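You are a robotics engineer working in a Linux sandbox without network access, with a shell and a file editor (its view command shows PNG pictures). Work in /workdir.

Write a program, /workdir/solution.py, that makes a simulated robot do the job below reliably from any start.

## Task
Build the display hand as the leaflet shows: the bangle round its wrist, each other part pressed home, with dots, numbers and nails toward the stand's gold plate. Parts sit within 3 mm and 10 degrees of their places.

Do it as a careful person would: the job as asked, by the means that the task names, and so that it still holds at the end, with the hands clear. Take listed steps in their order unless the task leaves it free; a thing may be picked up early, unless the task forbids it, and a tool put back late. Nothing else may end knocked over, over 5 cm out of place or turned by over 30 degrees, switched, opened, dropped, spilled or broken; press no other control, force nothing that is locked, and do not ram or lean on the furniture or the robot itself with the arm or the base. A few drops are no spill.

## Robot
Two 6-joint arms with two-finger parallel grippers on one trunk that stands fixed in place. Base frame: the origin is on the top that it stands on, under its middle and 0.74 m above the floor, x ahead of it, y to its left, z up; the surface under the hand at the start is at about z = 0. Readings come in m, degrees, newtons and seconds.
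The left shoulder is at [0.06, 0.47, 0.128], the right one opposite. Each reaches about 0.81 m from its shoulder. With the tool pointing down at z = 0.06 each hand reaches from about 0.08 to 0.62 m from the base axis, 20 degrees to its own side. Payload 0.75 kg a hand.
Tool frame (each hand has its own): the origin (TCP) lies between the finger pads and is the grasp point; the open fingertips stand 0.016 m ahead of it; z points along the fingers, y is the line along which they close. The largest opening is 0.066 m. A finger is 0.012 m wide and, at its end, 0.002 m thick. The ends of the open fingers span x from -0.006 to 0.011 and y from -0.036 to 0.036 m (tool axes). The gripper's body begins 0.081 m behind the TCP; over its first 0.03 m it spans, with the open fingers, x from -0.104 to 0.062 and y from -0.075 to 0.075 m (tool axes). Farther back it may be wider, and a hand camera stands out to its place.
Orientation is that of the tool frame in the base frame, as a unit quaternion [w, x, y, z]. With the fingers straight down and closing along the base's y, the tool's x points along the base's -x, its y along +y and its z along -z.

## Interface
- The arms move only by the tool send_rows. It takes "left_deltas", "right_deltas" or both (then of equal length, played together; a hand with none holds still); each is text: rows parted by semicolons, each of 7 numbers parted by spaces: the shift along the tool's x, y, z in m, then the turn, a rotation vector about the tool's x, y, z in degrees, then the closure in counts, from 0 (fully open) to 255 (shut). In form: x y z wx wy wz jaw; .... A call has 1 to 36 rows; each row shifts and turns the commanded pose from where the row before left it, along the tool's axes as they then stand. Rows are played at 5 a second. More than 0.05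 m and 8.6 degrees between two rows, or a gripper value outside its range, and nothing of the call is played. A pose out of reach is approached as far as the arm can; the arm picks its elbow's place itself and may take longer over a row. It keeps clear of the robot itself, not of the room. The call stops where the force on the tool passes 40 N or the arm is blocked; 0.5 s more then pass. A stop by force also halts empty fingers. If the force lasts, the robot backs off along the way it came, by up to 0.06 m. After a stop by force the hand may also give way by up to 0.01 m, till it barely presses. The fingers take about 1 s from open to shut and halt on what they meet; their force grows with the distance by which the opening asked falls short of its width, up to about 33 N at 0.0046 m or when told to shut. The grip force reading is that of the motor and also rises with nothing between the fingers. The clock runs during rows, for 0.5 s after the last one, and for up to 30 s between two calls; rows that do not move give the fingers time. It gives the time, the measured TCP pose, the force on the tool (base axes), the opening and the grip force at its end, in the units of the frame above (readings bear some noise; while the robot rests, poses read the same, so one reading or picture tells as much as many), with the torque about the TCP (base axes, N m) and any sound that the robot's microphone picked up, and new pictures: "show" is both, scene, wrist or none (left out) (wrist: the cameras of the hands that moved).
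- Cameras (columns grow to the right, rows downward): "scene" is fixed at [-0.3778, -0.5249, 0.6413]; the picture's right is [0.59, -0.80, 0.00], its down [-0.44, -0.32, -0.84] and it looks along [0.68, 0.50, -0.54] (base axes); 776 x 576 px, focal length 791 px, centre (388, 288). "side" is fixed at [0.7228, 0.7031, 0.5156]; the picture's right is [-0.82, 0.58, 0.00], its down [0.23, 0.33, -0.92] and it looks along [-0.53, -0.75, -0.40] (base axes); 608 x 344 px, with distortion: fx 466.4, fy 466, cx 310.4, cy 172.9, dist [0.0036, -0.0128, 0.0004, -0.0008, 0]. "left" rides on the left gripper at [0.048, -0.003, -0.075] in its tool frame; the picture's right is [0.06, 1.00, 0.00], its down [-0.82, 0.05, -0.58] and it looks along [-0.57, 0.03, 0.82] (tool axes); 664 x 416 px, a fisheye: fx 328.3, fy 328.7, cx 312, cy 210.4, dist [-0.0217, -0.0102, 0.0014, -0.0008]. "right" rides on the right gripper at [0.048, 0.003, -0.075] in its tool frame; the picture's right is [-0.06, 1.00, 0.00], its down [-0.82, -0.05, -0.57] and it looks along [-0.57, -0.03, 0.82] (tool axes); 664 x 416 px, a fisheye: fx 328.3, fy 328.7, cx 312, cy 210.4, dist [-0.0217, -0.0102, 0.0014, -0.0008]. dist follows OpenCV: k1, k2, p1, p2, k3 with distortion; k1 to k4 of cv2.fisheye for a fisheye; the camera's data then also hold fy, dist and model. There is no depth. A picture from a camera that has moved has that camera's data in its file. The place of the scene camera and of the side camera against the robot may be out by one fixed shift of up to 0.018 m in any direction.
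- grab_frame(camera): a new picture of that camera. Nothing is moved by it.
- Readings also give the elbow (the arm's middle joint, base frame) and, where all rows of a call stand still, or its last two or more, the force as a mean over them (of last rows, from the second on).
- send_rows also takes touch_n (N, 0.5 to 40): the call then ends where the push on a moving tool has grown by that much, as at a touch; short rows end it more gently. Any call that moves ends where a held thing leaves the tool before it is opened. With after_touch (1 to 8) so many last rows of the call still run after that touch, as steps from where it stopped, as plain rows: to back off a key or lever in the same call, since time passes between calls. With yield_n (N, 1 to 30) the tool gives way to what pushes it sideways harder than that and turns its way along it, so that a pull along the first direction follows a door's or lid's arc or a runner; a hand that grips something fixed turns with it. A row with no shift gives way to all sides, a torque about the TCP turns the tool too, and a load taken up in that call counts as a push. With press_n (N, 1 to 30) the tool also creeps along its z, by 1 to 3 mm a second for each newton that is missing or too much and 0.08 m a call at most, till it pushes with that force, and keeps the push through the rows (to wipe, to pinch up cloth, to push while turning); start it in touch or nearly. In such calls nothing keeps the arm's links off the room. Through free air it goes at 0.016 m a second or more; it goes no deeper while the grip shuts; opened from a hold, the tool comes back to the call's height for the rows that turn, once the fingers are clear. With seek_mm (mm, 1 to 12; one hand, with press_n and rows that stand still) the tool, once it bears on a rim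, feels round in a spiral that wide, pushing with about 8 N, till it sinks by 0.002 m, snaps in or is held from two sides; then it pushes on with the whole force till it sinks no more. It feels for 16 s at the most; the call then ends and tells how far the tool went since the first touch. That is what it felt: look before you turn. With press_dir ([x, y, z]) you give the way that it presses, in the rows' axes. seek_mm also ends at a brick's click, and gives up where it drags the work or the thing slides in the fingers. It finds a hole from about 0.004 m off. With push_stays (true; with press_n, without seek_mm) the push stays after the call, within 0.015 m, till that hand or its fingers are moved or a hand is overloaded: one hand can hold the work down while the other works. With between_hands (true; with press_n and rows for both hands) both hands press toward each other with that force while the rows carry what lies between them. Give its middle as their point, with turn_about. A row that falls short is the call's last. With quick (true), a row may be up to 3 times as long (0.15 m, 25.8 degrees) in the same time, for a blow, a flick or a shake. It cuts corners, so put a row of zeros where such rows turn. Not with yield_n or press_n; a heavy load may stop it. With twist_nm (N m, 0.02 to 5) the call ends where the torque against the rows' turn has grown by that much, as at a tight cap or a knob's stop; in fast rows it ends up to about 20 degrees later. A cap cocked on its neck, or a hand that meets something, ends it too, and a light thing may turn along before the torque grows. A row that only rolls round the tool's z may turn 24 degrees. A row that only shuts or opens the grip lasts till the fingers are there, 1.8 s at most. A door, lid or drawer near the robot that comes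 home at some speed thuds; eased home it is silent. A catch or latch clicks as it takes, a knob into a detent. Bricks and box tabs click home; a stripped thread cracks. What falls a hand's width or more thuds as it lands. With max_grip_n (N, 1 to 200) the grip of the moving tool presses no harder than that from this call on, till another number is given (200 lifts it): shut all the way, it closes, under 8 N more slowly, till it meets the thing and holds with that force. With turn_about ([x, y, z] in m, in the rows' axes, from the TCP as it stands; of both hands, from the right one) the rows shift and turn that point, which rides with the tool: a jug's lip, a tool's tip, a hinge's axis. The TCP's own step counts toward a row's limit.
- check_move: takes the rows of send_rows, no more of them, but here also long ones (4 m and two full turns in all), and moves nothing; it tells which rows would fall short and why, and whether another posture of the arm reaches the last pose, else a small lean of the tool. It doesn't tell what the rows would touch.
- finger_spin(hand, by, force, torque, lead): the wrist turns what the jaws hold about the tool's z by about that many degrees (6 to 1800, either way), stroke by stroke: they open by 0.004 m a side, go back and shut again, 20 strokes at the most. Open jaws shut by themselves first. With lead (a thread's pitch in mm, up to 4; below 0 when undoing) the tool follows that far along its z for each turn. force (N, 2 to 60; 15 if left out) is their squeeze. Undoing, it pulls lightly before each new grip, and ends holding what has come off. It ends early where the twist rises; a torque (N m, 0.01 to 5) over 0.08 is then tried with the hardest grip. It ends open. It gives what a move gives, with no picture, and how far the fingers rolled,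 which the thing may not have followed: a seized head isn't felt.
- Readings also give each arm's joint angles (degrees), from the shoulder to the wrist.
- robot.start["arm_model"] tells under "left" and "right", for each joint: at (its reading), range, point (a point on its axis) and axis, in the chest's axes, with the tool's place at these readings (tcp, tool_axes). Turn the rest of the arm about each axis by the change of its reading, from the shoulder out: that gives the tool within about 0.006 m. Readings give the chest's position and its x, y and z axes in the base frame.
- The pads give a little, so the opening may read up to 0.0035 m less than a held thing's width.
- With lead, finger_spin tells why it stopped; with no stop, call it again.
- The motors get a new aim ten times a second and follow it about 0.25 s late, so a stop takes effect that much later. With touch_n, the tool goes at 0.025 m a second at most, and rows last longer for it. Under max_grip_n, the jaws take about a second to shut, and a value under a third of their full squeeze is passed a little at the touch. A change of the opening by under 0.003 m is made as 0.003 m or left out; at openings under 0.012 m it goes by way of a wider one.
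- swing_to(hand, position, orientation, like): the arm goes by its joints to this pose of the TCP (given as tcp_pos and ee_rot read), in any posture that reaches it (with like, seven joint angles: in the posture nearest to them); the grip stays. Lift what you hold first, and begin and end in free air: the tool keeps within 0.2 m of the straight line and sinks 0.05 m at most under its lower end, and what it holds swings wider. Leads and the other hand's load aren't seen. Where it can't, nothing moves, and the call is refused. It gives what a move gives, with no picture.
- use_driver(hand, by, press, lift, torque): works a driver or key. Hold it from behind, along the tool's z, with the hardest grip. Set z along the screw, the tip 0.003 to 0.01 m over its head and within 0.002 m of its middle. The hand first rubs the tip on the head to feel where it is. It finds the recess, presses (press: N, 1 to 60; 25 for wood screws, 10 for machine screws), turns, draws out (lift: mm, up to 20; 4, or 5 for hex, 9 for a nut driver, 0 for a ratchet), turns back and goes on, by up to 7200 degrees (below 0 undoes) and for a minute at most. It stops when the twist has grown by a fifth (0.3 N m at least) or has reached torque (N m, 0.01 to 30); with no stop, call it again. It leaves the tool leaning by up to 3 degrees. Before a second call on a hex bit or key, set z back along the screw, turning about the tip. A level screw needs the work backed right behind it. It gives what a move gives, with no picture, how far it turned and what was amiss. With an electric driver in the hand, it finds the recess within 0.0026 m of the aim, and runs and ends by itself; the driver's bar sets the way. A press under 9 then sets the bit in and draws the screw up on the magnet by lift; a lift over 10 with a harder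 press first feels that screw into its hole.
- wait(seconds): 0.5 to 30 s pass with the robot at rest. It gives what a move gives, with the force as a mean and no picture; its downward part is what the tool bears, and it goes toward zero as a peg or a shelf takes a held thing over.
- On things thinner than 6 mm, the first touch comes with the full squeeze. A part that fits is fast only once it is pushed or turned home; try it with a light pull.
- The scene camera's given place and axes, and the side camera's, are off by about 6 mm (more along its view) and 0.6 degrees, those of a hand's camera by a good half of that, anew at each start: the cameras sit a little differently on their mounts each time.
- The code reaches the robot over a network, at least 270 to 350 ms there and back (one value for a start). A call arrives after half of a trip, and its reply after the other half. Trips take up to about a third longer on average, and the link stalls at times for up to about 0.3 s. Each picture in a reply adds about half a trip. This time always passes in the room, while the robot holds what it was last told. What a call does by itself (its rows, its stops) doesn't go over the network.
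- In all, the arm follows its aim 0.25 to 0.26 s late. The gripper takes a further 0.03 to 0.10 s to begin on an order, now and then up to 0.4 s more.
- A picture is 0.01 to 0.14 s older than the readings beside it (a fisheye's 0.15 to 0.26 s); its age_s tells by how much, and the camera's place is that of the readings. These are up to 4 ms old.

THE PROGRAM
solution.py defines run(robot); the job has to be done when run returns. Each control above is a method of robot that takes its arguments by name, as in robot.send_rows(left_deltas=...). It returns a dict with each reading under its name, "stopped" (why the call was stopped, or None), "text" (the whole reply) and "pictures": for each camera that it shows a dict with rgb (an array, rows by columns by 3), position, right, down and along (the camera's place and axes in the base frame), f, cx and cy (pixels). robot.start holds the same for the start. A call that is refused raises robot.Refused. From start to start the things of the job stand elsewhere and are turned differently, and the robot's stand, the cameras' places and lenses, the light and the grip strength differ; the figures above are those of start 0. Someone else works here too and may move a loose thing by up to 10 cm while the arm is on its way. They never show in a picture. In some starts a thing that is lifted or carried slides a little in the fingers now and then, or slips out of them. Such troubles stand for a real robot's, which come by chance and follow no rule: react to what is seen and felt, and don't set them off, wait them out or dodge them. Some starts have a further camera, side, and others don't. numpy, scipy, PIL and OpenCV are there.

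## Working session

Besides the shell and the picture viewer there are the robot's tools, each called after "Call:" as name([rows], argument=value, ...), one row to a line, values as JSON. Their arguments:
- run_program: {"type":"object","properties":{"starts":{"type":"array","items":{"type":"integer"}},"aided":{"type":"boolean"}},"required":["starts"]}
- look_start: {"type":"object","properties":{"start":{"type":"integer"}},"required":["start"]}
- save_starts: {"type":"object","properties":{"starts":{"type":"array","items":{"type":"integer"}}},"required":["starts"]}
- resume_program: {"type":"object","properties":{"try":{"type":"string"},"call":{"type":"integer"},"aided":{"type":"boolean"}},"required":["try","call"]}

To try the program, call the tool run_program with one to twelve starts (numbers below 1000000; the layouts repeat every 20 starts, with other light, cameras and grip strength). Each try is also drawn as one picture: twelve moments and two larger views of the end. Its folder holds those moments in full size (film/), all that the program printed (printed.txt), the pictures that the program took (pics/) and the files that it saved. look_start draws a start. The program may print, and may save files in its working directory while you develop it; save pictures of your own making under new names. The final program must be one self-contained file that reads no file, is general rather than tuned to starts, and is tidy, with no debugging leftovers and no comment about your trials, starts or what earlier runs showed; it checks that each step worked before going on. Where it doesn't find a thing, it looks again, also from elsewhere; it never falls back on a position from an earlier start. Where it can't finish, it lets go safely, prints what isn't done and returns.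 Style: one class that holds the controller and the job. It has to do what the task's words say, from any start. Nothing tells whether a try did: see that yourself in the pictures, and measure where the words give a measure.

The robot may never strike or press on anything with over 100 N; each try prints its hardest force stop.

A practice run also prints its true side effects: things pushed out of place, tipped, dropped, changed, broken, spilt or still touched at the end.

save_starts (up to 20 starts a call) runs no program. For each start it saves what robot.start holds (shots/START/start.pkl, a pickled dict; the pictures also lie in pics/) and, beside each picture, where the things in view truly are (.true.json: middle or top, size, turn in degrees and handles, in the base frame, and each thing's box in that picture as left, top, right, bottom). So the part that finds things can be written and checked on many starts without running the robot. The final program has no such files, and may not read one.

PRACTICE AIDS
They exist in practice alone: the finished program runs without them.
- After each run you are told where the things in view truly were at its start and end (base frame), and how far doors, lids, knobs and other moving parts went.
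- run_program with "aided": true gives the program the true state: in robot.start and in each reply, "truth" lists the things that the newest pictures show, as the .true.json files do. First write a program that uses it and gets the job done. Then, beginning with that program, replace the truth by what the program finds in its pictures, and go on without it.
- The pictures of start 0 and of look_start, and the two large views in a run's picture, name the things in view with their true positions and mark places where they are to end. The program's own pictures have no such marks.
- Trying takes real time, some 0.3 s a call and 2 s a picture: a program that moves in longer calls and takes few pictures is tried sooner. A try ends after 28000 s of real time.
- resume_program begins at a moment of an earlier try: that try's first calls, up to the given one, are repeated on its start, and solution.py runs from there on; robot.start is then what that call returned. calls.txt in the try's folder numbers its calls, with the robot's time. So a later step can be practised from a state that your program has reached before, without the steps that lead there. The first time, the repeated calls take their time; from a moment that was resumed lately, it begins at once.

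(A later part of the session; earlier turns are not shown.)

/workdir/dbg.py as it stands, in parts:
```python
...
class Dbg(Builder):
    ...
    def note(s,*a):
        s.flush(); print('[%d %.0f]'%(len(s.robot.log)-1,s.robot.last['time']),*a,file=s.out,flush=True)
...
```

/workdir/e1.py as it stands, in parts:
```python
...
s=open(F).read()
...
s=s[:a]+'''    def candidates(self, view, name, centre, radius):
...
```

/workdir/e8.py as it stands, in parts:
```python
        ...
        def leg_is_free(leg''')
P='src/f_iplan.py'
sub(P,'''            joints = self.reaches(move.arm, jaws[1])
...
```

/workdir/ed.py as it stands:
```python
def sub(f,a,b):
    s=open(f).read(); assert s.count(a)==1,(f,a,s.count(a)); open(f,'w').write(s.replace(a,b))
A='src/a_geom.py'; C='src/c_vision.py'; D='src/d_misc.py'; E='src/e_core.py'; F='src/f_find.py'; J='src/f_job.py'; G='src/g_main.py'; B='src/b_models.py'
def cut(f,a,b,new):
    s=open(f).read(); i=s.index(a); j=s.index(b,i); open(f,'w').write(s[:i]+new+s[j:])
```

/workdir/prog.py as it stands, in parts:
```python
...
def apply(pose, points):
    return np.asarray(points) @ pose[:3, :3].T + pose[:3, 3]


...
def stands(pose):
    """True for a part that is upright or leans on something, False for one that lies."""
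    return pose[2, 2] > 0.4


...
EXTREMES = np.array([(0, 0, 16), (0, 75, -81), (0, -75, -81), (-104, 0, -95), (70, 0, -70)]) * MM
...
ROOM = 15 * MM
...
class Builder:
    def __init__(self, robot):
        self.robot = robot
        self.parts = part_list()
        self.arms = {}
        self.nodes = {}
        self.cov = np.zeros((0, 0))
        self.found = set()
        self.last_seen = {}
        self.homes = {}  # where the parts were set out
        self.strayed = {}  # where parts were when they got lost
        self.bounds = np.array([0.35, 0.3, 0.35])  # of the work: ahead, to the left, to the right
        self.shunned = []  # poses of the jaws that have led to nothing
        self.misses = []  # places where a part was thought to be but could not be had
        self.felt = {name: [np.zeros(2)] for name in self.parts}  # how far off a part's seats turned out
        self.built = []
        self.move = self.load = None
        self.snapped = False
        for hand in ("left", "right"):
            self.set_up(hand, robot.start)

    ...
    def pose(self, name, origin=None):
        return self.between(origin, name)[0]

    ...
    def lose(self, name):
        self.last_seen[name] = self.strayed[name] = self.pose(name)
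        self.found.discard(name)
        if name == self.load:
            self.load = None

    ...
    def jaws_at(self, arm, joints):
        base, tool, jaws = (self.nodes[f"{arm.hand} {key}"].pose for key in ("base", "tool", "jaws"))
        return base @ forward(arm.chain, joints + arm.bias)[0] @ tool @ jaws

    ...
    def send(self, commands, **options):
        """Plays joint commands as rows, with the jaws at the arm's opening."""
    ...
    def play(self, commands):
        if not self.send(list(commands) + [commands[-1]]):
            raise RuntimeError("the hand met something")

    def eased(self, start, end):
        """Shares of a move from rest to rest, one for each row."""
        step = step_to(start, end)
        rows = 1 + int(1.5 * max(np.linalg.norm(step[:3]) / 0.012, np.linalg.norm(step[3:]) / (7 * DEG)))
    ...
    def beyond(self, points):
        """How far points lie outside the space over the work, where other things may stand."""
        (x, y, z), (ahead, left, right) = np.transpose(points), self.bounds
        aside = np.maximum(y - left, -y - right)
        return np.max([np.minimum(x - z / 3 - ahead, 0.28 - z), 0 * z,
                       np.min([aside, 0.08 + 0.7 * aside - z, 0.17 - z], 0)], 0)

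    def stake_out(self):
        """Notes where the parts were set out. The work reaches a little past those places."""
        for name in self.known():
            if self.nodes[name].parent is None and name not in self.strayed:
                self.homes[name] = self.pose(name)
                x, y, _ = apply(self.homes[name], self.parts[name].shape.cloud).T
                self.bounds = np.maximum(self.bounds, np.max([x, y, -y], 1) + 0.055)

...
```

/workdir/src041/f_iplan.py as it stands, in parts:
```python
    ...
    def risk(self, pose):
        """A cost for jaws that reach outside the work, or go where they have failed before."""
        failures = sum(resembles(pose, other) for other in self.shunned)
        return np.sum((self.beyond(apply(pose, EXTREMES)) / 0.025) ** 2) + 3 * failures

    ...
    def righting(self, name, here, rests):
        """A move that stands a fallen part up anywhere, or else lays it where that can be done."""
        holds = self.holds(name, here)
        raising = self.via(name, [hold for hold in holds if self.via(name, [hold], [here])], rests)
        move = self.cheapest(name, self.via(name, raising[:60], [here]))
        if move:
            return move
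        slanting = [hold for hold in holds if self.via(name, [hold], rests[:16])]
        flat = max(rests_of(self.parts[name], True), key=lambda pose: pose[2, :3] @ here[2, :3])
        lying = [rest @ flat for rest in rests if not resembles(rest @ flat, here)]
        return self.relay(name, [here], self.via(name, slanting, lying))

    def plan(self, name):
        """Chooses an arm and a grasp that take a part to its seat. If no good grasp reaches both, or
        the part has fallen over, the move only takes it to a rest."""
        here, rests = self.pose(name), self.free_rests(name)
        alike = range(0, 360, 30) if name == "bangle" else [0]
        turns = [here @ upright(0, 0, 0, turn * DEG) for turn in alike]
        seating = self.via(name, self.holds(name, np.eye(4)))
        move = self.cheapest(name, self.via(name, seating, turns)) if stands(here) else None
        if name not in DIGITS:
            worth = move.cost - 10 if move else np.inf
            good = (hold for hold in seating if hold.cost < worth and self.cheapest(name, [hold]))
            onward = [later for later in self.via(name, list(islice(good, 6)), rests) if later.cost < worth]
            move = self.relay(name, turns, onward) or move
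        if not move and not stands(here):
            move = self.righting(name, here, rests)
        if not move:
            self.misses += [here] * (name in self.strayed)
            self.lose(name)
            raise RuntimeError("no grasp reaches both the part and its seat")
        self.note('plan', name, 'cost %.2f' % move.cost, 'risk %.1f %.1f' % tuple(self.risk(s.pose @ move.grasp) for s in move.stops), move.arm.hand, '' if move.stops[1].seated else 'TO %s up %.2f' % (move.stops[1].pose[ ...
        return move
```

```bash
cd /workdir && cat x3.py; cat x3stub.sh; cat stub.sh; cat x3.sh; grep -h -E "plan .* TO .* up -?0\.[0-3]" runs/0[234]*/notes.txt -H | cut -c1-150
```

```text
from dbg import *
class X(Dbg):
    drops=[]; upto=3; armed=False
    def bring(s,name):
        s.armed=name in s.todo; Dbg.bring(s,name)
    def send(s,commands,**o):
        if s.armed and s.load:
            s.armed=False; s.todo.remove(s.load); u=s.rng.uniform(.6,.98); k=max(1,int(u*len(commands))); s.note('DROP',s.load,'%.2f'%u)
            Dbg.send(s,commands[:k]); s.arm.opening=s.arm.width+8*MM; Dbg.send(s,commands[k:k+2]); s.grip(0.0)
        return Dbg.send(s,commands,**o)
    def plan(s,name):
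        p=s.pose(name); s.note('LIES',name,(p[:3,3]/MM).round().astype(int),'t%.0f'%(np.arccos(min(1,p[2,2]))/DEG)); return Dbg.plan(s,name)
    def lower(s,name):
        p=s.parts[name]; old=p.seat; p.seat=shifted(old,(-3*MM*(s.upto==3),0,0)); Dbg.lower(s,name); p.seat=old
    def build(s):
        s.rng=np.random.default_rng(int(os.getcwd().split('start')[-1])); s.todo=list(s.drops)
        for name in list(s.parts)[1:s.upto]:
            if not s.persist(name,partial(s.advance,name)): s.note('FAILED',name); break
        s.persist('clearing away',s.clear_away)
prog.print=lambda *a:None
cd /workdir && sh make.sh && printf "import sys; sys.path.insert(0,'/workdir')\nfrom x3 import *\ndef run(robot): dev_run(robot,X)\n" > solution.py
cd /workdir && sh make.sh && printf "import sys; sys.path.insert(0,'/workdir')\nfrom dbg import *\ndef run(robot): dev_run(robot)\n" > solution.py
for d in runs/$1_*; do echo $d; grep -E 'DROP|FAILED|TROUBLE|LIES|\] plan [a-z]' $d/notes.txt | grep -v 'slipped out' | sed 's/^\[\([0-9]*\) [0-9]*\]/\1/; s/ at \[.*//; s/risk [^ ]* [^ ]* //; s/TROUBLE [a-z]*/!/; s/.*plan [a-z]* cost /c/; s/LIES [a-z]* //; s/ reaches both.*//; s/ left//; s/TO .*up/TO/' | tr -s ' ' | cut -c1-70 | tr '\n' ';'; echo; done
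runs/022_start310/notes.txt:[104 216] plan palm cost 4.91 risk 0.0 0.0 left TO [150.   75.1  29.1] up -0.05 at [-61.   11.1  39.9] z [ 0.6 -0.8  0. ] 
runs/023_start300/notes.txt:[46 109] plan wrist cost 4.79 risk 0.0 0.0 left TO [168.2 180.3  19.7] up -0.05 at [-0.5 11.7 48. ] z [ 0.  -1.  -0.2] y [
runs/023_start300/notes.txt:[55 145] plan wrist cost 5.21 risk 0.0 0.0 left TO [168.2 180.3  20.8] up -0.05 at [-0.2 11.7 48. ] z [ 0.  -1.   0.2] y [
runs/023_start300/notes.txt:[77 207] plan wrist cost 5.19 risk 0.0 0.0 left TO [168.2 180.3  18.9] up -0.05 at [-0.7 11.7 48. ] z [ 0.1 -1.   0.2] y [
runs/024_start307/notes.txt:[182 381] plan palm cost 7.07 risk 0.0 0.0 left TO [243.4 315.2  21. ] up 0.03 at [-62.7  -8.2  38.8] z [0.6 0.7 0.4] y [-
runs/024_start311/notes.txt:[223 458] plan palm cost 6.42 risk 0.1 0.0 left TO [301.9 259.5  31.3] up -0.16 at [-59.7  10.7  39.9] z [ 0.4 -0.9  0.3] 
runs/024_start311/notes.txt:[268 585] plan palm cost 8.97 risk 0.0 0.0 left TO [301.9 259.5  25.5] up -0.06 at [-59.6  10.8  40. ] z [ 0.4 -0.9  0.3] 
runs/024_start311/notes.txt:[313 702] plan palm cost 8.90 risk 0.0 0.0 left TO [301.9 259.5  24.7] up -0.02 at [-60.6  10.2  44. ] z [ 0.5 -0.9 -0. ] 
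runs/024_start311/notes.txt:[359 822] plan palm cost 9.79 risk 0.0 0.0 left TO [301.9 259.5  24.3] up -0.01 at [-60.5  10.3  44.1] z [ 0.5 -0.9 -0. ] 
runs/024_start311/notes.txt:[402 938] plan palm cost 9.90 risk 0.0 0.0 left TO [301.9 259.5  24.1] up 0.01 at [-60.4  10.3  44.1] z [ 0.5 -0.9 -0. ] y
runs/024_start311/notes.txt:[447 1058] plan palm cost 8.49 risk 0.0 0.0 left TO [301.9 259.5  24.8] up 0.01 at [-60.4  10.3  44.1] z [ 0.5 -0.9 -0. ] 
runs/024_start311/notes.txt:[474 1150] plan palm cost 9.43 risk 0.0 0.0 left TO [301.9 259.5  24.6] up -0.00 at [-60.4  10.3  44.1] z [ 0.5 -0.9 -0. ]
runs/024_start311/notes.txt:[525 1282] plan palm cost 8.72 risk 0.0 0.0 left TO [301.9 259.5  24.2] up 0.01 at [-60.5  10.3  44.1] z [ 0.5 -0.9 -0. ] 
runs/024_start311/notes.txt:[567 1396] plan palm cost 7.91 risk 0.0 0.0 left TO [301.9 259.5  24.2] up 0.01 at [-60.6  10.2  44. ] z [ 0.5 -0.9 -0. ] 
runs/024_start311/notes.txt:[611 1516] plan palm cost 9.47 risk 0.0 0.0 left TO [301.9 259.5  25. ] up -0.05 at [-59.6  10.8  40. ] z [ 0.4 -0.9  0.3]
runs/024_start311/notes.txt:[656 1633] plan palm cost 9.59 risk 0.0 0.0 left TO [301.9 259.5  24.9] up -0.04 at [-59.5  10.8  40. ] z [ 0.4 -0.9  0.3]
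runs/025_start416/notes.txt:[183 383] plan palm cost 11.05 risk 0.0 0.0 left TO [216.7 272.2  24.2] up -0.00 at [-57.6  10.3  36.5] z [ 0.3 -0.9  0.3]
runs/025_start416/notes.txt:[195 438] plan palm cost 13.34 risk 0.0 0.0 left TO [216.7 272.2  23.6] up -0.02 at [-59.3  10.9  40.1] z [ 0.3 -0.9  0.3]
runs/025_start416/notes.txt:[208 492] plan palm cost 16.27 risk 3.0 0.0 left TO [216.7 272.2  23.7] up -0.02 at [-57.6  10.3  36.5] z [ 0.3 -0.9  0.3]
runs/025_start416/notes.txt:[220 542] plan palm cost 17.28 risk 3.0 0.0 left TO [216.7 272.2  23.6] up -0.02 at [-59.2  11.   40.1] z [ 0.3 -0.9  0.3]
runs/025_start416/notes.txt:[231 591] plan palm cost 20.37 risk 6.0 0.0 left TO [216.7 272.2  23.4] up -0.02 at [-57.6  10.4  36.5] z [ 0.3 -0.9  0.3]
runs/025_start416/notes.txt:[243 649] plan palm cost 20.52 risk 6.0 0.0 left TO [216.7 272.2  23.6] up -0.02 at [-59.2  11.   40.1] z [ 0.3 -0.9  0.3]
runs/025_start416/notes.txt:[255 698] plan palm cost 23.56 risk 9.0 0.0 left TO [216.7 272.2  23.7] up -0.02 at [-57.5  10.4  36.5] z [ 0.3 -0.9  0.3]
runs/026_start407/notes.txt:[490 1426] plan palm cost 5.28 risk 0.0 0.0 left TO [243.  317.4  41.8] up 0.02 at [-61.6   9.4  39.5] z [ 0.6 -0.8  0.1] 
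runs/026_start407/notes.txt:[508 1503] plan palm cost 5.71 risk 0.0 0.0 left TO [243.  317.4  40.6] up 0.01 at [-60.5  10.2  39.6] z [ 0.4 -0.8  0.3] 
runs/026_start407/notes.txt:[526 1579] plan palm cost 5.77 risk 0.0 0.0 left TO [243.  317.4  40.4] up 0.01 at [-59.9   7.9  40.3] z [ 0.6 -0.8 -0.3] 
runs/026_start413/notes.txt:[433 1258] plan palm cost 7.18 risk 0.0 0.0 left TO [177.8 294.1  22.4] up -0.08 at [-60.5 -10.2  39.6] z [0.4 0.8 0.3] y 
runs/026_start414/notes.txt:[384 1101] plan palm cost 13.31 risk 0.0 0.0 left TO [236.  303.3  23.9] up -0.17 at [-47.8  11.5  34.7] z [-0.2 -1.   0.1
runs/028_start712/notes.txt:[153 455] plan wrist cost 3.54 risk 0.0 0.0 left TO [120.  139.4  23. ] up 0.00 at [ 0.  11.5 20.9] z [-0.  -1.   0.2] y [
runs/029_start705/notes.txt:[137 351] plan wrist cost 3.45 risk 0.1 0.0 right TO [120.  -90.5  23. ] up 0.00 at [ 0.  12.2 24.9] z [-0.  -1.   0.2] y 
runs/029_start705/notes.txt:[462 1189] plan palm cost 8.33 risk 0.0 0.0 right TO [120.   90.3  22. ] up -0.10 at [-51.6  12.2  36.4] z [ 0.2 -1.  -0.1
runs/029_start705/notes.txt:[468 1225] plan palm cost 7.26 risk 0.0 0.0 right TO [120.   90.3  22. ] up -0.10 at [-51.6  12.2  36.4] z [ 0.2 -1.  -0.1
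runs/029_start710/notes.txt:[50 132] plan wrist cost 4.17 risk 0.0 0.0 left TO [ 120.  -105.3   23. ] up 0.00 at [ 0.  12.2 25.1] z [-0.  -1.  -0.2] y
runs/029_start710/notes.txt:[240 650] plan wrist cost 5.35 risk 0.0 0.0 left TO [ 120.  -100.3   23. ] up 0.00 at [ 0.  12.2 25.1] z [-0.  -1.  -0.2] 
runs/029_start710/notes.txt:[245 674] plan wrist cost 4.04 risk 0.0 0.0 left TO [120.   79.7  23. ] up 0.00 at [ 0.  10.6 31. ] z [-0.  -0.9 -0.3] y [
runs/029_start712/notes.txt:[50 130] plan wrist cost 4.43 risk 0.0 0.0 left TO [120.  139.2  23. ] up 0.00 at [ 0.  11.5 29.1] z [-0.  -1.  -0.2] y [ 
runs/029_start712/notes.txt:[535 1309] plan palm cost 7.97 risk 0.0 0.0 left TO [220.6 335.6  26.3] up -0.10 at [-47.8 -11.5  34.7] z [-0.2  1.   0.1]
runs/029_start718/notes.txt:[124 385] plan wrist cost 9.55 risk 3.3 0.0 right TO [ 120.  -103.3   23. ] up 0.00 at [ 0.  12.2 24.9] z [-0.  -1.   0.2]
runs/029_start718/notes.txt:[145 475] plan wrist cost 10.30 risk 4.1 0.0 right TO [ 120.  -103.3   23. ] up 0.00 at [ 0.  11.5 20.9] z [-0.  -1.   0.2
runs/029_start718/notes.txt:[181 631] plan wrist cost 11.19 risk 5.7 0.0 right TO [ 120.  -103.1   23. ] up 0.00 at [ 0.  11.5 20.9] z [-0.  -1.   0.2
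runs/029_start718/notes.txt:[202 723] plan wrist cost 11.86 risk 6.9 0.0 right TO [ 120.  -103.1   23. ] up 0.00 at [ 0.  12.2 24.9] z [-0.  -1.   0.2
runs/029_start718/notes.txt:[243 889] plan wrist cost 13.82 risk 8.3 0.0 right TO [ 120.  -103.1   23. ] up 0.00 at [ 0.  11.5 20.9] z [-0.  -1.   0.2
runs/029_start718/notes.txt:[264 980] plan wrist cost 16.93 risk 11.4 0.0 right TO [ 120. -103.   23.] up 0.00 at [ 0.  11.5 20.9] z [-0.  -1.   0.2] 
runs/029_start718/notes.txt:[300 1138] plan wrist cost 17.28 risk 12.4 0.0 right TO [ 120. -103.   23.] up 0.00 at [ 0.  12.2 24.9] z [-0.  -1.   0.2]
runs/029_start718/notes.txt:[335 1292] plan wrist cost 18.17 risk 13.2 0.0 right TO [ 120.  -102.9   23. ] up 0.00 at [ 0.  12.2 24.9] z [-0.  -1.   0
runs/034_start1100/notes.txt:[168 446] plan palm cost 8.55 risk 0.0 0.0 left TO [168.  280.4  26.1] up -0.10 at [-55.2  11.5  38.1] z [ 0.2 -1.  -0.1]
runs/034_start1103/notes.txt:[208 579] plan palm cost 6.96 risk 0.0 0.0 left TO [216.8 291.4  26.2] up -0.10 at [-55.2  11.5  38.1] z [ 0.2 -1.  -0.1]
runs/034_start1103/notes.txt:[327 911] plan palm cost 8.63 risk 0.0 0.0 left TO [216.8 291.4  26.2] up -0.10 at [-56.9 -10.6  38.9] z [ 0.3  0.9 -0.1]
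runs/034_start1105/notes.txt:[145 358] plan palm cost 12.14 risk 0.1 0.0 left TO [265.3 302.2  25.8] up -0.10 at [-47.8  11.5  34.7] z [-0.2 -1.   0.1
runs/034_start1105/notes.txt:[287 750] plan palm cost 8.45 risk 0.0 0.0 right TO [120.   89.7  22. ] up -0.10 at [-51.6  12.2  36.4] z [ 0.2 -1.  -0.1
runs/034_start1107/notes.txt:[176 446] plan palm cost 7.02 risk 0.0 0.0 left TO [242.7 317.2  26.1] up -0.10 at [-55.2  11.5  38.1] z [ 0.2 -1.  -0.1]
runs/034_start1107/notes.txt:[313 932] plan palm cost 7.68 risk 0.0 0.0 left TO [242.7 317.2  26.1] up -0.10 at [-58.8  -9.6  36. ] z [0.4 0.8 0.3] y 
runs/034_start1109/notes.txt:[136 324] plan palm cost 10.53 risk 0.0 0.0 left TO [284.9 362.9  25.9] up -0.10 at [-51.4 -12.2  36.4] z [-0.2  1.   0.1
runs/034_start1109/notes.txt:[160 449] plan palm cost 10.49 risk 0.0 0.0 left TO [284.9 362.9  25.9] up -0.10 at [-51.4 -12.2  36.4] z [-0.2  1.   0.1
runs/034_start1109/notes.txt:[438 1269] plan palm cost 6.39 risk 0.0 0.0 left TO [284.9 362.9  25.9] up -0.10 at [-56.9 -10.6  38.9] z [ 0.3  0.9 -0.1
runs/034_start1111/notes.txt:[170 396] plan palm cost 13.30 risk 2.5 0.0 left TO [302.7 260.1  26. ] up -0.10 at [-47.8  11.5  34.7] z [-0.2 -1.   0.1
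runs/034_start1111/notes.txt:[299 804] plan palm cost 8.88 risk 0.0 0.0 left TO [302.7 260.1  26. ] up -0.10 at [-51.4  12.2  36.4] z [-0.2 -1.   0.1]
runs/034_start1111/notes.txt:[343 928] plan palm cost 6.06 risk 0.0 0.0 left TO [302.7 260.1  26. ] up -0.10 at [-58.4   9.5  39.6] z [ 0.4 -0.9 -0.2]
runs/034_start1111/notes.txt:[386 1043] plan palm cost 6.06 risk 0.0 0.0 left TO [302.7 260.1  26. ] up -0.10 at [-58.4   9.5  39.6] z [ 0.4 -0.9 -0.2
runs/034_start1111/notes.txt:[427 1159] plan palm cost 6.11 risk 0.0 0.0 left TO [302.7 260.1  26. ] up -0.10 at [-58.4   9.5  39.6] z [ 0.4 -0.9 -0.2
runs/034_start1111/notes.txt:[467 1270] plan palm cost 6.06 risk 0.0 0.0 left TO [302.7 260.1  26. ] up -0.10 at [-58.4   9.5  39.6] z [ 0.4 -0.9 -0.2
runs/034_start1111/notes.txt:[507 1379] plan palm cost 6.06 risk 0.0 0.0 left TO [302.7 260.1  26. ] up -0.10 at [-58.4   9.5  39.6] z [ 0.4 -0.9 -0.2
runs/034_start1114/notes.txt:[180 498] plan palm cost 9.32 risk 0.2 0.0 left TO [235.8 301.5  26. ] up -0.10 at [-51.4  12.2  36.4] z [-0.2 -1.   0.1]
runs/034_start1118/notes.txt:[146 334] plan palm cost 9.69 risk 0.2 0.0 left TO [210.9 291.2  25.8] up -0.10 at [-51.4  12.2  36.4] z [-0.2 -1.   0.1]
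runs/034_start1118/notes.txt:[289 707] plan palm cost 9.45 risk 0.0 0.0 left TO [210.9 291.2  25.8] up -0.10 at [-51.4  12.2  36.4] z [-0.2 -1.   0.1]
runs/035_start1109/notes.txt:[165 380] plan palm cost 9.58 risk 0.2 0.0 left TO [284.8 363.3  25.9] up -0.10 at [-55.2 -11.5  38.1] z [ 0.2  1.  -0.1]
runs/035_start1202/notes.txt:[143 306] plan palm cost 7.21 risk 0.0 0.0 left TO [186.2 320.4  26.4] up -0.10 at [-58.8  -9.6  36. ] z [0.4 0.8 0.3] y 
runs/035_start1202/notes.txt:[350 839] plan palm cost 6.59 risk 0.0 0.0 left TO [186.2 320.4  26.4] up -0.10 at [-58.8  -9.6  36. ] z [0.4 0.8 0.3] y 
runs/035_start1229/notes.txt:[207 522] plan palm cost 11.92 risk 3.8 0.0 left TO [285.2 363.3  26. ] up -0.10 at [-47.8  11.5  34.7] z [-0.2 -1.   0.1
runs/035_start1249/notes.txt:[143 332] plan palm cost 9.67 risk 0.0 0.0 left TO [284.6 362.9  26. ] up -0.10 at [-51.4 -12.2  36.4] z [-0.2  1.   0.1]
runs/035_start1249/notes.txt:[170 481] plan palm cost 9.79 risk 0.0 0.0 left TO [284.6 362.9  26. ] up -0.10 at [-51.4 -12.2  36.4] z [-0.2  1.   0.1]
runs/035_start1249/notes.txt:[193 596] plan palm cost 8.28 risk 0.1 0.0 left TO [284.6 362.9  26. ] up -0.10 at [-56.9 -10.6  38.9] z [ 0.3  0.9 -0.1]
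runs/035_start1249/notes.txt:[216 717] plan palm cost 9.71 risk 0.0 0.0 left TO [284.6 362.9  26. ] up -0.10 at [-55.2 -11.5  38.1] z [ 0.2  1.  -0.1]
runs/035_start1249/notes.txt:[239 837] plan palm cost 9.99 risk 0.0 0.0 left TO [284.6 362.9  26. ] up -0.10 at [-51.4 -12.2  36.4] z [-0.2  1.   0.1]
runs/035_start1249/notes.txt:[269 1012] plan palm cost 10.06 risk 0.0 0.0 left TO [284.6 362.9  26. ] up -0.10 at [-51.4 -12.2  36.4] z [-0.2  1.   0.
runs/035_start1249/notes.txt:[389 1382] plan palm cost 11.96 risk 2.0 0.0 left TO [284.6 362.9  26. ] up -0.10 at [-47.8  11.5  34.7] z [-0.2 -1.   0.
runs/035_start1249/notes.txt:[423 1582] plan palm cost 6.60 risk 0.0 0.0 left TO [284.6 362.9  26. ] up -0.10 at [-58.8   9.6  36. ] z [ 0.4 -0.8  0.3
runs/035_start1249/notes.txt:[496 1802] plan palm cost 6.14 risk 0.0 0.0 left TO [284.6 362.9  26. ] up -0.10 at [-58.4   9.5  39.6] z [ 0.4 -0.9 -0.2
```

```bash
cd /workdir && python3 - <<'E'
from ed import *
P='src/f_iplan.py'
sub(E,'''        if not self.send(list(commands) + [commands[-1]]):
            raise RuntimeError("the hand met something")
''','''        if not self.send(list(commands) + [commands[-1]]):
            out = self.outreach(self.jaws_at(self.arm, commands[-1]))
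            if out > ROOM:
                self.leeways = np.unique(np.minimum(self.leeways, 0.8 * out))
            raise RuntimeError("the hand met something")
''')
sub(E,'''        self.shunned = []  # poses''','''        self.leeways = np.array([0.048, 0.125])  # for the hand past these bounds: as a rule, and if it must
        self.leeway = self.leeways[0]
        self.shunned = []  # poses''')
sub(E,'''    def stake_out(self):''','''    def outreach(self, pose):
        return np.linalg.norm(self.beyond(apply(pose, EXTREMES)))

    def stake_out(self):''')
sub(P,'''np.sum((self.beyond(apply(pose, EXTREMES)) / 0.025) ** 2) + 3 * failures''','''(5 * self.outreach(pose) / self.leeway) ** 2 + 3 * failures''')
sub(P,'''    def plan(self, name):
        """Chooses''','''    def best_move(self, name):
        """Chooses''')
sub(P,'''        if not move and not stands(here):
            move = self.righting(name, here, rests)
        if not move:
            self.misses += [here] * (name in self.strayed)
            self.lose(name)
            raise RuntimeError("no grasp reaches both the part and its seat")
        self.note(''','''        return move if move or stands(here) else self.righting(name, here, rests)

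    def plan(self, name):
        for leeway in self.leeways:
            self.leeway = leeway
            move = self.best_move(name)
            if move:
                self.note(''')
sub(P,'''  #dbg
        return move
''','''  #dbg
                return move
        self.misses += [self.pose(name)] * (name in self.strayed)
        self.lose(name)
        raise RuntimeError("no grasp reaches both the part and its seat")
''')
E
tail -32 src/f_iplan.py | cut -c1-130; sh stub.sh; python3 -c "import prog"; grep -n "def plan\|def best_move\|def risk" dbg.py snap.py
```

```text
        if move:
            return move
        slanting = [hold for hold in holds if self.via(name, [hold], rests[:16])]
        flat = max(rests_of(self.parts[name], True), key=lambda pose: pose[2, :3] @ here[2, :3])
        lying = [rest @ flat for rest in rests if not resembles(rest @ flat, here)]
        return self.relay(name, [here], self.via(name, slanting, lying))

    def best_move(self, name):
        """Chooses an arm and a grasp that take a part to its seat. If no good grasp reaches both, or
        the part has fallen over, the move only takes it to a rest."""
        here, rests = self.pose(name), self.free_rests(name)
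        alike = range(0, 360, 30) if name == "bangle" else [0]
        turns = [here @ upright(0, 0, 0, turn * DEG) for turn in alike]
        seating = self.via(name, self.holds(name, np.eye(4)))
        move = self.cheapest(name, self.via(name, seating, turns)) if stands(here) else None
        if name not in DIGITS:
            worth = move.cost - 10 if move else np.inf
            good = (hold for hold in seating if hold.cost < worth and self.cheapest(name, [hold]))
            onward = [later for later in self.via(name, list(islice(good, 6)), rests) if later.cost < worth]
            move = self.relay(name, turns, onward) or move
        return move if move or stands(here) else self.righting(name, here, rests)

    def plan(self, name):
        for leeway in self.leeways:
            self.leeway = leeway
            move = self.best_move(name)
            if move:
                self.note('plan', name, 'cost %.2f' % move.cost, 'risk %.1f %.1f' % tuple(self.risk(s.pose @ move.grasp) for s in 
                return move
        self.misses += [self.pose(name)] * (name in self.strayed)
        self.lose(name)
        raise RuntimeError("no grasp reaches both the part and its seat")
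```

```bash
cd /workdir && python3 - <<'E'
from ed import *
sub('x3.py',"drops=[]; upto=3","drops=['palm']; upto=4")
sub('x3.py',"uniform(.6,.98)","uniform(.15,.5)")
sub('x3.py',"s.todo=list(s.drops)","s.todo=list(s.drops)*(int(os.getcwd().split('start')[-1])>1000)")
E
sh x3stub.sh; cat solution.py
```

```text
import sys; sys.path.insert(0,'/workdir')
from x3 import *
def run(robot): dev_run(robot,X)
```

Call:
run_program(starts=[927,1401,1403,1406,1407,1412,1413,1416])

```text
start 927: the program ran to its end; ended at 373 s after 186 calls; force stops 0; side effects: none; picture: runs/042_start927/film.png
truly, at the start (base frame, m): hand stand middle [0.233, 0.008, 0.017], turned 66.0 degrees; jade bangle middle [0.236, 0.312, 0.01], turned -92.0 degrees; wrist piece middle [0.232, 0.212, 0.032], turned -92.0 degrees; palm piece middle [0.339, 0.259, 0.046], turned -92.0 degrees; thumb piece middle [0.328, -0.27, 0.031], turned -77.0 degrees; index finger piece middle [0.303, -0.162, 0.038], turned -77.0 degrees; middle finger piece middle [0.336, -0.306, 0.044], turned -77.0 degrees; ring finger piece middle [0.311, -0.198, 0.041], turned -77.0 degrees; little finger piece middle [0.319, -0.234, 0.033], turned -77.0 degrees; red nail tip middle [0.223, -0.218, 0.021], turned -77.0 degrees; pink nail tip middle [0.248, -0.326, 0.021], turned -77.0 degrees; gold nail tip middle [0.214, -0.182, 0.021], turned -77.0 degrees; purple nail tip middle [0.231, -0.254, 0.021], turned -77.0 degrees; teal nail tip middle [0.24, -0.29, 0.021], turned -77.0 degrees; display hand leaflet middle [0.539, -0.213, 0.133], turned -90.0 degrees; white finger tray middle [0.271, -0.245, 0.009], turned -77.0 degrees
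truly, at the end (base frame, m): hand stand middle [0.233, 0.008, 0.017], turned 66.0 degrees; jade bangle middle [0.234, 0.008, 0.024], turned 155.0 degrees; wrist piece middle [0.232, 0.008, 0.046], turned 67.0 degrees; palm piece middle [0.228, -0.003, 0.1], turned 67.0 degrees; thumb piece middle [0.328, -0.27, 0.031], turned -77.0 degrees; index finger piece middle [0.303, -0.162, 0.038], turned -77.0 degrees; middle finger piece middle [0.336, -0.306, 0.044], turned -77.0 degrees; ring finger piece middle [0.311, -0.198, 0.041], turned -77.0 degrees; little finger piece middle [0.319, -0.234, 0.033], turned -77.0 degrees; red nail tip middle [0.223, -0.218, 0.021], turned -77.0 degrees; pink nail tip middle [0.248, -0.326, 0.021], turned -77.0 degrees; gold nail tip middle [0.214, -0.182, 0.021], turned -77.0 degrees; purple nail tip middle [0.231, -0.254, 0.021], turned -77.0 degrees; teal nail tip middle [0.24, -0.29, 0.021], turned -77.0 degrees; grey hand part tray middle [0.279, 0.262, 0.006], turned -92.0 degrees; white finger tray middle [0.271, -0.245, 0.009], turned -77.0 degrees

start 1401: the program ran to its end; ended at 722 s after 299 calls; force stops 0; side effects: none; picture: runs/042_start1401/film.png
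truly, at the start (base frame, m): hand stand middle [0.264, -0.015, 0.017], turned -160.0 degrees; jade bangle middle [0.22, 0.286, 0.01], turned -80.0 degrees; wrist piece middle [0.237, 0.187, 0.032], turned -80.0 degrees; palm piece middle [0.331, 0.256, 0.046], turned -80.0 degrees; thumb piece middle [0.336, -0.267, 0.031], turned -77.0 degrees; index finger piece middle [0.312, -0.159, 0.038], turned -77.0 degrees; middle finger piece middle [0.344, -0.303, 0.044], turned -77.0 degrees; ring finger piece middle [0.32, -0.195, 0.041], turned -77.0 degrees; little finger piece middle [0.328, -0.231, 0.033], turned -77.0 degrees; red nail tip middle [0.232, -0.214, 0.021], turned -77.0 degrees; pink nail tip middle [0.256, -0.323, 0.021], turned -77.0 degrees; gold nail tip middle [0.224, -0.178, 0.021], turned -77.0 degrees; purple nail tip middle [0.24, -0.251, 0.021], turned -77.0 degrees; teal nail tip middle [0.248, -0.287, 0.021], turned -77.0 degrees; display hand leaflet middle [0.572, -0.15, 0.133], turned -86.0 degrees; grey hand part tray middle [0.272, 0.246, 0.006], turned -80.0 degrees
truly, at the end (base frame, m): hand stand middle [0.264, -0.015, 0.017], turned -160.0 degrees; jade bangle middle [0.264, -0.017, 0.024], turned -1.0 degrees; wrist piece middle [0.265, -0.016, 0.046], turned -160.0 degrees; palm piece middle [0.276, -0.012, 0.1], turned -160.0 degrees; thumb piece middle [0.336, -0.267, 0.031], turned -77.0 degrees; index finger piece middle [0.312, -0.159, 0.038], turned -77.0 degrees; middle finger piece middle [0.344, -0.303, 0.044], turned -77.0 degrees; ring finger piece middle [0.32, -0.195, 0.041], turned -77.0 degrees; little finger piece middle [0.328, -0.231, 0.033], turned -77.0 degrees; red nail tip middle [0.232, -0.214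, 0.021], turned -77.0 degrees; pink nail tip middle [0.256, -0.323, 0.021], turned -77.0 degrees; gold nail tip middle [0.224, -0.178, 0.021], turned -77.0 degrees; purple nail tip middle [0.24, -0.251, 0.021], turned -77.0 degrees; teal nail tip middle [0.248, -0.287, 0.021], turned -77.0 degrees; white finger tray middle [0.279, -0.242, 0.009], turned -77.0 degrees; grey hand part tray middle [0.272, 0.246, 0.006], turned -80.0 degrees

start 1403: the program ran to its end; ended at 633 s after 280 calls; force stops 0; side effects: none; picture: runs/042_start1403/film.png
truly, at the start (base frame, m): hand stand middle [0.206, -0.017, 0.017], turned 3.0 degrees; jade bangle middle [0.213, 0.293, 0.01], turned -86.0 degrees; wrist piece middle [0.22, 0.193, 0.032], turned -86.0 degrees; palm piece middle [0.321, 0.251, 0.046], turned -86.0 degrees; thumb piece middle [0.324, -0.287, 0.031], turned -91.0 degrees; index finger piece middle [0.325, -0.176, 0.038], turned -91.0 degrees; middle finger piece middle [0.324, -0.324, 0.044], turned -91.0 degrees; ring finger piece middle [0.325, -0.213, 0.041], turned -91.0 degrees; little finger piece middle [0.324, -0.25, 0.033], turned -91.0 degrees; red nail tip middle [0.234, -0.213, 0.021], turned -91.0 degrees; pink nail tip middle [0.233, -0.324, 0.021], turned -91.0 degrees; gold nail tip middle [0.234, -0.176, 0.021], turned -91.0 degrees; purple nail tip middle [0.234, -0.25, 0.021], turned -91.0 degrees; teal nail tip middle [0.233, -0.287, 0.021], turned -91.0 degrees; white finger tray middle [0.274, -0.25, 0.009], turned -91.0 degrees; grey hand part tray middle [0.261, 0.248, 0.006], turned -86.0 degrees
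truly, at the end (base frame, m): hand stand middle [0.206, -0.018, 0.017], turned 3.0 degrees; jade bangle middle [0.206, -0.017, 0.024], turned 101.0 degrees; wrist piece middle [0.206, -0.017, 0.046], turned 4.0 degrees; palm piece middle [0.194, -0.018, 0.1], turned 4.0 degrees; thumb piece middle [0.324, -0.287, 0.031], turned -91.0 degrees; index finger piece middle [0.325, -0.176, 0.038], turned -91.0 degrees; middle finger piece middle [0.324, -0.324, 0.044], turned -91.0 degrees; ring finger piece middle [0.325, -0.213, 0.041], turned -91.0 degrees; little finger piece middle [0.324, -0.25, 0.033], turned -91.0 degrees; red nail tip middle [0.234, -0.213, 0.021], turned -91.0 degrees; pink nail tip middle [0.233, -0.324, 0.021], turned -91.0 degrees; gold nail tip middle [0.234, -0.176, 0.021], turned -91.0 degrees; purple nail tip middle [0.234, -0.25, 0.021], turned -91.0 degrees; teal nail tip middle [0.233, -0.287, 0.021], turned -91.0 degrees; white finger tray middle [0.274, -0.25, 0.009], turned -91.0 degrees; grey hand part tray middle [0.263, 0.249, 0.006], turned -86.0 degrees

start 1406: the program ran to its end; ended at 924 s after 362 calls; force stops 0; side effects: none; picture: runs/042_start1406/film.png
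truly, at the start (base frame, m): hand stand middle [0.272, -0.026, 0.017], turned -83.0 degrees; jade bangle middle [0.227, 0.298, 0.01], turned -99.0 degrees; wrist piece middle [0.212, 0.2, 0.032], turned -99.0 degrees; palm piece middle [0.324, 0.235, 0.046], turned -99.0 degrees; thumb piece middle [0.328, -0.279, 0.031], turned -79.0 degrees; index finger piece middle [0.306, -0.17, 0.038], turned -79.0 degrees; middle finger piece middle [0.335, -0.315, 0.044], turned -79.0 degrees; ring finger piece middle [0.313, -0.206, 0.041], turned -79.0 degrees; little finger piece middle [0.32, -0.243, 0.033], turned -79.0 degrees; red nail tip middle [0.224, -0.224, 0.021], turned -79.0 degrees; pink nail tip middle [0.246, -0.333, 0.021], turned -79.0 degrees; gold nail tip middle [0.217, -0.188, 0.021], turned -79.0 degrees; purple nail tip middle [0.231, -0.261, 0.021], turned -79.0 degrees; teal nail tip middle [0.239, -0.297, 0.021], turned -79.0 degrees; white finger tray middle [0.271, -0.253, 0.009], turned -79.0 degrees; grey hand part tray middle [0.265, 0.244, 0.006], turned -99.0 degrees
truly, at the end (base frame, m): hand stand middle [0.273, -0.026, 0.017], turned -83.0 degrees; jade bangle middle [0.272, -0.027, 0.024], turned -120.0 degrees; wrist piece middle [0.273, -0.026, 0.046], turned -83.0 degrees; palm piece middle [0.272, -0.014, 0.1], turned -83.0 degrees; thumb piece middle [0.328, -0.279, 0.031], turned -79.0 degrees; index finger piece middle [0.306, -0.17, 0.038], turned -79.0 degrees; middle finger piece middle [0.335, -0.315, 0.044], turned -79.0 degrees; ring finger piece middle [0.313, -0.206, 0.041], turned -79.0 degrees; little finger piece middle [0.32, -0.243, 0.033], turned -79.0 degrees; red nail tip middle [0.224, -0.224, 0.021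], turned -79.0 degrees; pink nail tip middle [0.246, -0.333, 0.021], turned -79.0 degrees; gold nail tip middle [0.217, -0.188, 0.021], turned -79.0 degrees; purple nail tip middle [0.231, -0.261, 0.021], turned -79.0 degrees; teal nail tip middle [0.239, -0.297, 0.021], turned -79.0 degrees; white finger tray middle [0.271, -0.253, 0.009], turned -79.0 degrees; grey hand part tray middle [0.26, 0.243, 0.006], turned -98.0 degrees

start 1407: the program ran to its end; ended at 737 s after 292 calls; force stops 0; side effects: none; picture: runs/042_start1407/film.png
truly, at the start (base frame, m): hand stand middle [0.233, 0.008, 0.017], turned 66.0 degrees; jade bangle middle [0.236, 0.312, 0.01], turned -92.0 degrees; wrist piece middle [0.232, 0.212, 0.032], turned -92.0 degrees; palm piece middle [0.339, 0.259, 0.046], turned -92.0 degrees; thumb piece middle [0.328, -0.27, 0.031], turned -77.0 degrees; index finger piece middle [0.303, -0.162, 0.038], turned -77.0 degrees; middle finger piece middle [0.336, -0.306, 0.044], turned -77.0 degrees; ring finger piece middle [0.311, -0.198, 0.041], turned -77.0 degrees; little finger piece middle [0.319, -0.234, 0.033], turned -77.0 degrees; red nail tip middle [0.223, -0.218, 0.021], turned -77.0 degrees; pink nail tip middle [0.248, -0.326, 0.021], turned -77.0 degrees; gold nail tip middle [0.214, -0.182, 0.021], turned -77.0 degrees; purple nail tip middle [0.231, -0.254, 0.021], turned -77.0 degrees; teal nail tip middle [0.24, -0.29, 0.021], turned -77.0 degrees; white finger tray middle [0.271, -0.245, 0.009], turned -77.0 degrees; display hand leaflet middle [0.539, -0.212, 0.133], turned -90.0 degrees
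truly, at the end (base frame, m): hand stand middle [0.232, 0.009, 0.017], turned 67.0 degrees; jade bangle middle [0.232, 0.009, 0.024], turned 157.0 degrees; wrist piece middle [0.232, 0.009, 0.046], turned 67.0 degrees; palm piece middle [0.227, -0.002, 0.1], turned 67.0 degrees; thumb piece middle [0.328, -0.27, 0.031], turned -77.0 degrees; index finger piece middle [0.303, -0.162, 0.038], turned -77.0 degrees; middle finger piece middle [0.336, -0.306, 0.044], turned -77.0 degrees; ring finger piece middle [0.311, -0.198, 0.041], turned -77.0 degrees; little finger piece middle [0.319, -0.234, 0.033], turned -77.0 degrees; red nail tip middle [0.223, -0.218, 0.021], turned -77.0 degrees; pink nail tip middle [0.248, -0.326, 0.021], turned -77.0 degrees; gold nail tip middle [0.214, -0.182, 0.021], turned -77.0 degrees; purple nail tip middle [0.231, -0.254, 0.021], turned -77.0 degrees; teal nail tip middle [0.24, -0.29, 0.021], turned -77.0 degrees; grey hand part tray middle [0.278, 0.263, 0.006], turned -93.0 degrees; white finger tray middle [0.271, -0.245, 0.009], turned -77.0 degrees

start 1412: the program ran to its end; ended at 503 s after 225 calls; force stops 0; side effects: none; picture: runs/042_start1412/film.png
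truly, at the start (base frame, m): hand stand middle [0.263, 0.051, 0.017], turned -16.0 degrees; jade bangle middle [0.224, 0.336, 0.01], turned -80.0 degrees; wrist piece middle [0.242, 0.237, 0.032], turned -80.0 degrees; palm piece middle [0.336, 0.307, 0.046], turned -80.0 degrees; thumb piece middle [0.33, -0.243, 0.031], turned -85.0 degrees; index finger piece middle [0.32, -0.132, 0.038], turned -85.0 degrees; middle finger piece middle [0.333, -0.28, 0.044], turned -85.0 degrees; ring finger piece middle [0.323, -0.169, 0.041], turned -85.0 degrees; little finger piece middle [0.326, -0.206, 0.033], turned -85.0 degrees; red nail tip middle [0.233, -0.177, 0.021], turned -85.0 degrees; pink nail tip middle [0.243, -0.288, 0.021], turned -85.0 degrees; gold nail tip middle [0.229, -0.14, 0.021], turned -85.0 degrees; purple nail tip middle [0.236, -0.214, 0.021], turned -85.0 degrees; teal nail tip middle [0.239, -0.251, 0.021], turned -85.0 degrees; white finger tray middle [0.276, -0.21, 0.009], turned -85.0 degrees; display hand leaflet middle [0.525, -0.175, 0.133], turned -92.0 degrees
truly, at the end (base frame, m): hand stand middle [0.263, 0.051, 0.017], turned -16.0 degrees; jade bangle middle [0.262, 0.051, 0.024], turned 77.0 degrees; wrist piece middle [0.263, 0.052, 0.046], turned -16.0 degrees; palm piece middle [0.252, 0.055, 0.1], turned -16.0 degrees; thumb piece middle [0.33, -0.243, 0.031], turned -85.0 degrees; index finger piece middle [0.32, -0.132, 0.038], turned -85.0 degrees; middle finger piece middle [0.333, -0.28, 0.044], turned -85.0 degrees; ring finger piece middle [0.323, -0.169, 0.041], turned -85.0 degrees; little finger piece middle [0.326, -0.206, 0.033], turned -85.0 degrees; red nail tip middle [0.233, -0.177, 0.021], turned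 -85.0 degrees; pink nail tip middle [0.243, -0.288, 0.021], turned -85.0 degrees; gold nail tip middle [0.229, -0.14, 0.021], turned -85.0 degrees; purple nail tip middle [0.236, -0.214, 0.021], turned -85.0 degrees; teal nail tip middle [0.239, -0.251, 0.021], turned -85.0 degrees; grey hand part tray middle [0.277, 0.296, 0.006], turned -80.0 degrees; white finger tray middle [0.276, -0.21, 0.009], turned -85.0 degrees

start 1413: the program ran to its end; ended at 1031 s after 436 calls; force stops 0; side effects: none; picture: runs/042_start1413/film.png
truly, at the start (base frame, m): hand stand middle [0.156, 0.001, 0.017], turned 61.0 degrees; jade bangle middle [0.176, 0.294, 0.01], turned -86.0 degrees; wrist piece middle [0.182, 0.194, 0.032], turned -86.0 degrees; palm piece middle [0.284, 0.252, 0.046], turned -86.0 degrees; thumb piece middle [0.284, -0.272, 0.031], turned -83.0 degrees; index finger piece middle [0.27, -0.162, 0.038], turned -83.0 degrees; middle finger piece middle [0.288, -0.309, 0.044], turned -83.0 degrees; ring finger piece middle [0.275, -0.199, 0.041], turned -83.0 degrees; little finger piece middle [0.279, -0.235, 0.033], turned -83.0 degrees; red nail tip middle [0.185, -0.21, 0.021], turned -83.0 degrees; pink nail tip middle [0.198, -0.32, 0.021], turned -83.0 degrees; gold nail tip middle [0.18, -0.173, 0.021], turned -83.0 degrees; purple nail tip middle [0.189, -0.247, 0.021], turned -83.0 degrees; teal nail tip middle [0.194, -0.283, 0.021], turned -83.0 degrees; display hand leaflet middle [0.477, -0.124, 0.133], turned -95.0 degrees; grey hand part tray middle [0.224, 0.249, 0.006], turned -86.0 degrees
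truly, at the end (base frame, m): hand stand middle [0.156, 0.001, 0.017], turned 61.0 degrees; jade bangle middle [0.155, 0.002, 0.024], turned 150.0 degrees; wrist piece middle [0.155, 0.001, 0.046], turned 62.0 degrees; palm piece middle [0.149, -0.009, 0.1], turned 61.0 degrees; thumb piece middle [0.284, -0.272, 0.031], turned -83.0 degrees; index finger piece middle [0.27, -0.162, 0.038], turned -83.0 degrees; middle finger piece middle [0.288, -0.309, 0.044], turned -83.0 degrees; ring finger piece middle [0.275, -0.199, 0.041], turned -83.0 degrees; little finger piece middle [0.279, -0.235, 0.033], turned -83.0 degrees; red nail tip middle [0.185, -0.21, 0.021], turned -83.0 degrees; pink nail tip middle [0.198, -0.32, 0.021], turned -83.0 degrees; gold nail tip middle [0.18, -0.173, 0.021], turned -83.0 degrees; purple nail tip middle [0.189, -0.247, 0.021], turned -83.0 degrees; teal nail tip middle [0.194, -0.283, 0.021], turned -83.0 degrees; white finger tray middle [0.23, -0.242, 0.009], turned -83.0 degrees; grey hand part tray middle [0.224, 0.252, 0.006], turned -86.0 degrees

start 1416: the program ran to its end; ended at 721 s after 277 calls; force stops 0; side effects: none; picture: runs/042_start1416/film.png
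truly, at the start (base frame, m): hand stand middle [0.299, -0.035, 0.017], turned -180.0 degrees; jade bangle middle [0.225, 0.276, 0.01], turned -79.0 degrees; wrist piece middle [0.245, 0.178, 0.032], turned -79.0 degrees; palm piece middle [0.337, 0.25, 0.046], turned -79.0 degrees; thumb piece middle [0.325, -0.277, 0.031], turned -90.0 degrees; index finger piece middle [0.325, -0.166, 0.038], turned -90.0 degrees; middle finger piece middle [0.325, -0.314, 0.044], turned -90.0 degrees; ring finger piece middle [0.325, -0.203, 0.041], turned -90.0 degrees; little finger piece middle [0.325, -0.24, 0.033], turned -90.0 degrees; red nail tip middle [0.234, -0.203, 0.021], turned -90.0 degrees; pink nail tip middle [0.235, -0.314, 0.021], turned -90.0 degrees; gold nail tip middle [0.234, -0.166, 0.021], turned -90.0 degrees; purple nail tip middle [0.234, -0.24, 0.021], turned -90.0 degrees; teal nail tip middle [0.235, -0.277, 0.021], turned -90.0 degrees; display hand leaflet middle [0.541, -0.074, 0.133], turned -85.0 degrees; white finger tray middle [0.275, -0.24, 0.009], turned -90.0 degrees
truly, at the end (base frame, m): hand stand middle [0.299, -0.035, 0.017], turned -180.0 degrees; jade bangle middle [0.298, -0.036, 0.024], turned -17.0 degrees; wrist piece middle [0.299, -0.035, 0.046], turned -180.0 degrees; palm piece middle [0.31, -0.035, 0.1], turned -179.0 degrees; thumb piece middle [0.325, -0.277, 0.031], turned -90.0 degrees; index finger piece middle [0.325, -0.166, 0.038], turned -90.0 degrees; middle finger piece middle [0.325, -0.314, 0.044], turned -90.0 degrees; ring finger piece middle [0.325, -0.203, 0.041], turned -90.0 degrees; little finger piece middle [0.325, -0.24, 0.033], turned -90.0 degrees; red nail tip middle [0.234, -0.203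, 0.021], turned -90.0 degrees; pink nail tip middle [0.235, -0.314, 0.021], turned -90.0 degrees; gold nail tip middle [0.234, -0.166, 0.021], turned -90.0 degrees; purple nail tip middle [0.234, -0.24, 0.021], turned -90.0 degrees; teal nail tip middle [0.235, -0.277, 0.021], turned -90.0 degrees; white finger tray middle [0.275, -0.24, 0.009], turned -90.0 degrees; grey hand part tray middle [0.28, 0.237, 0.006], turned -78.0 degrees
```

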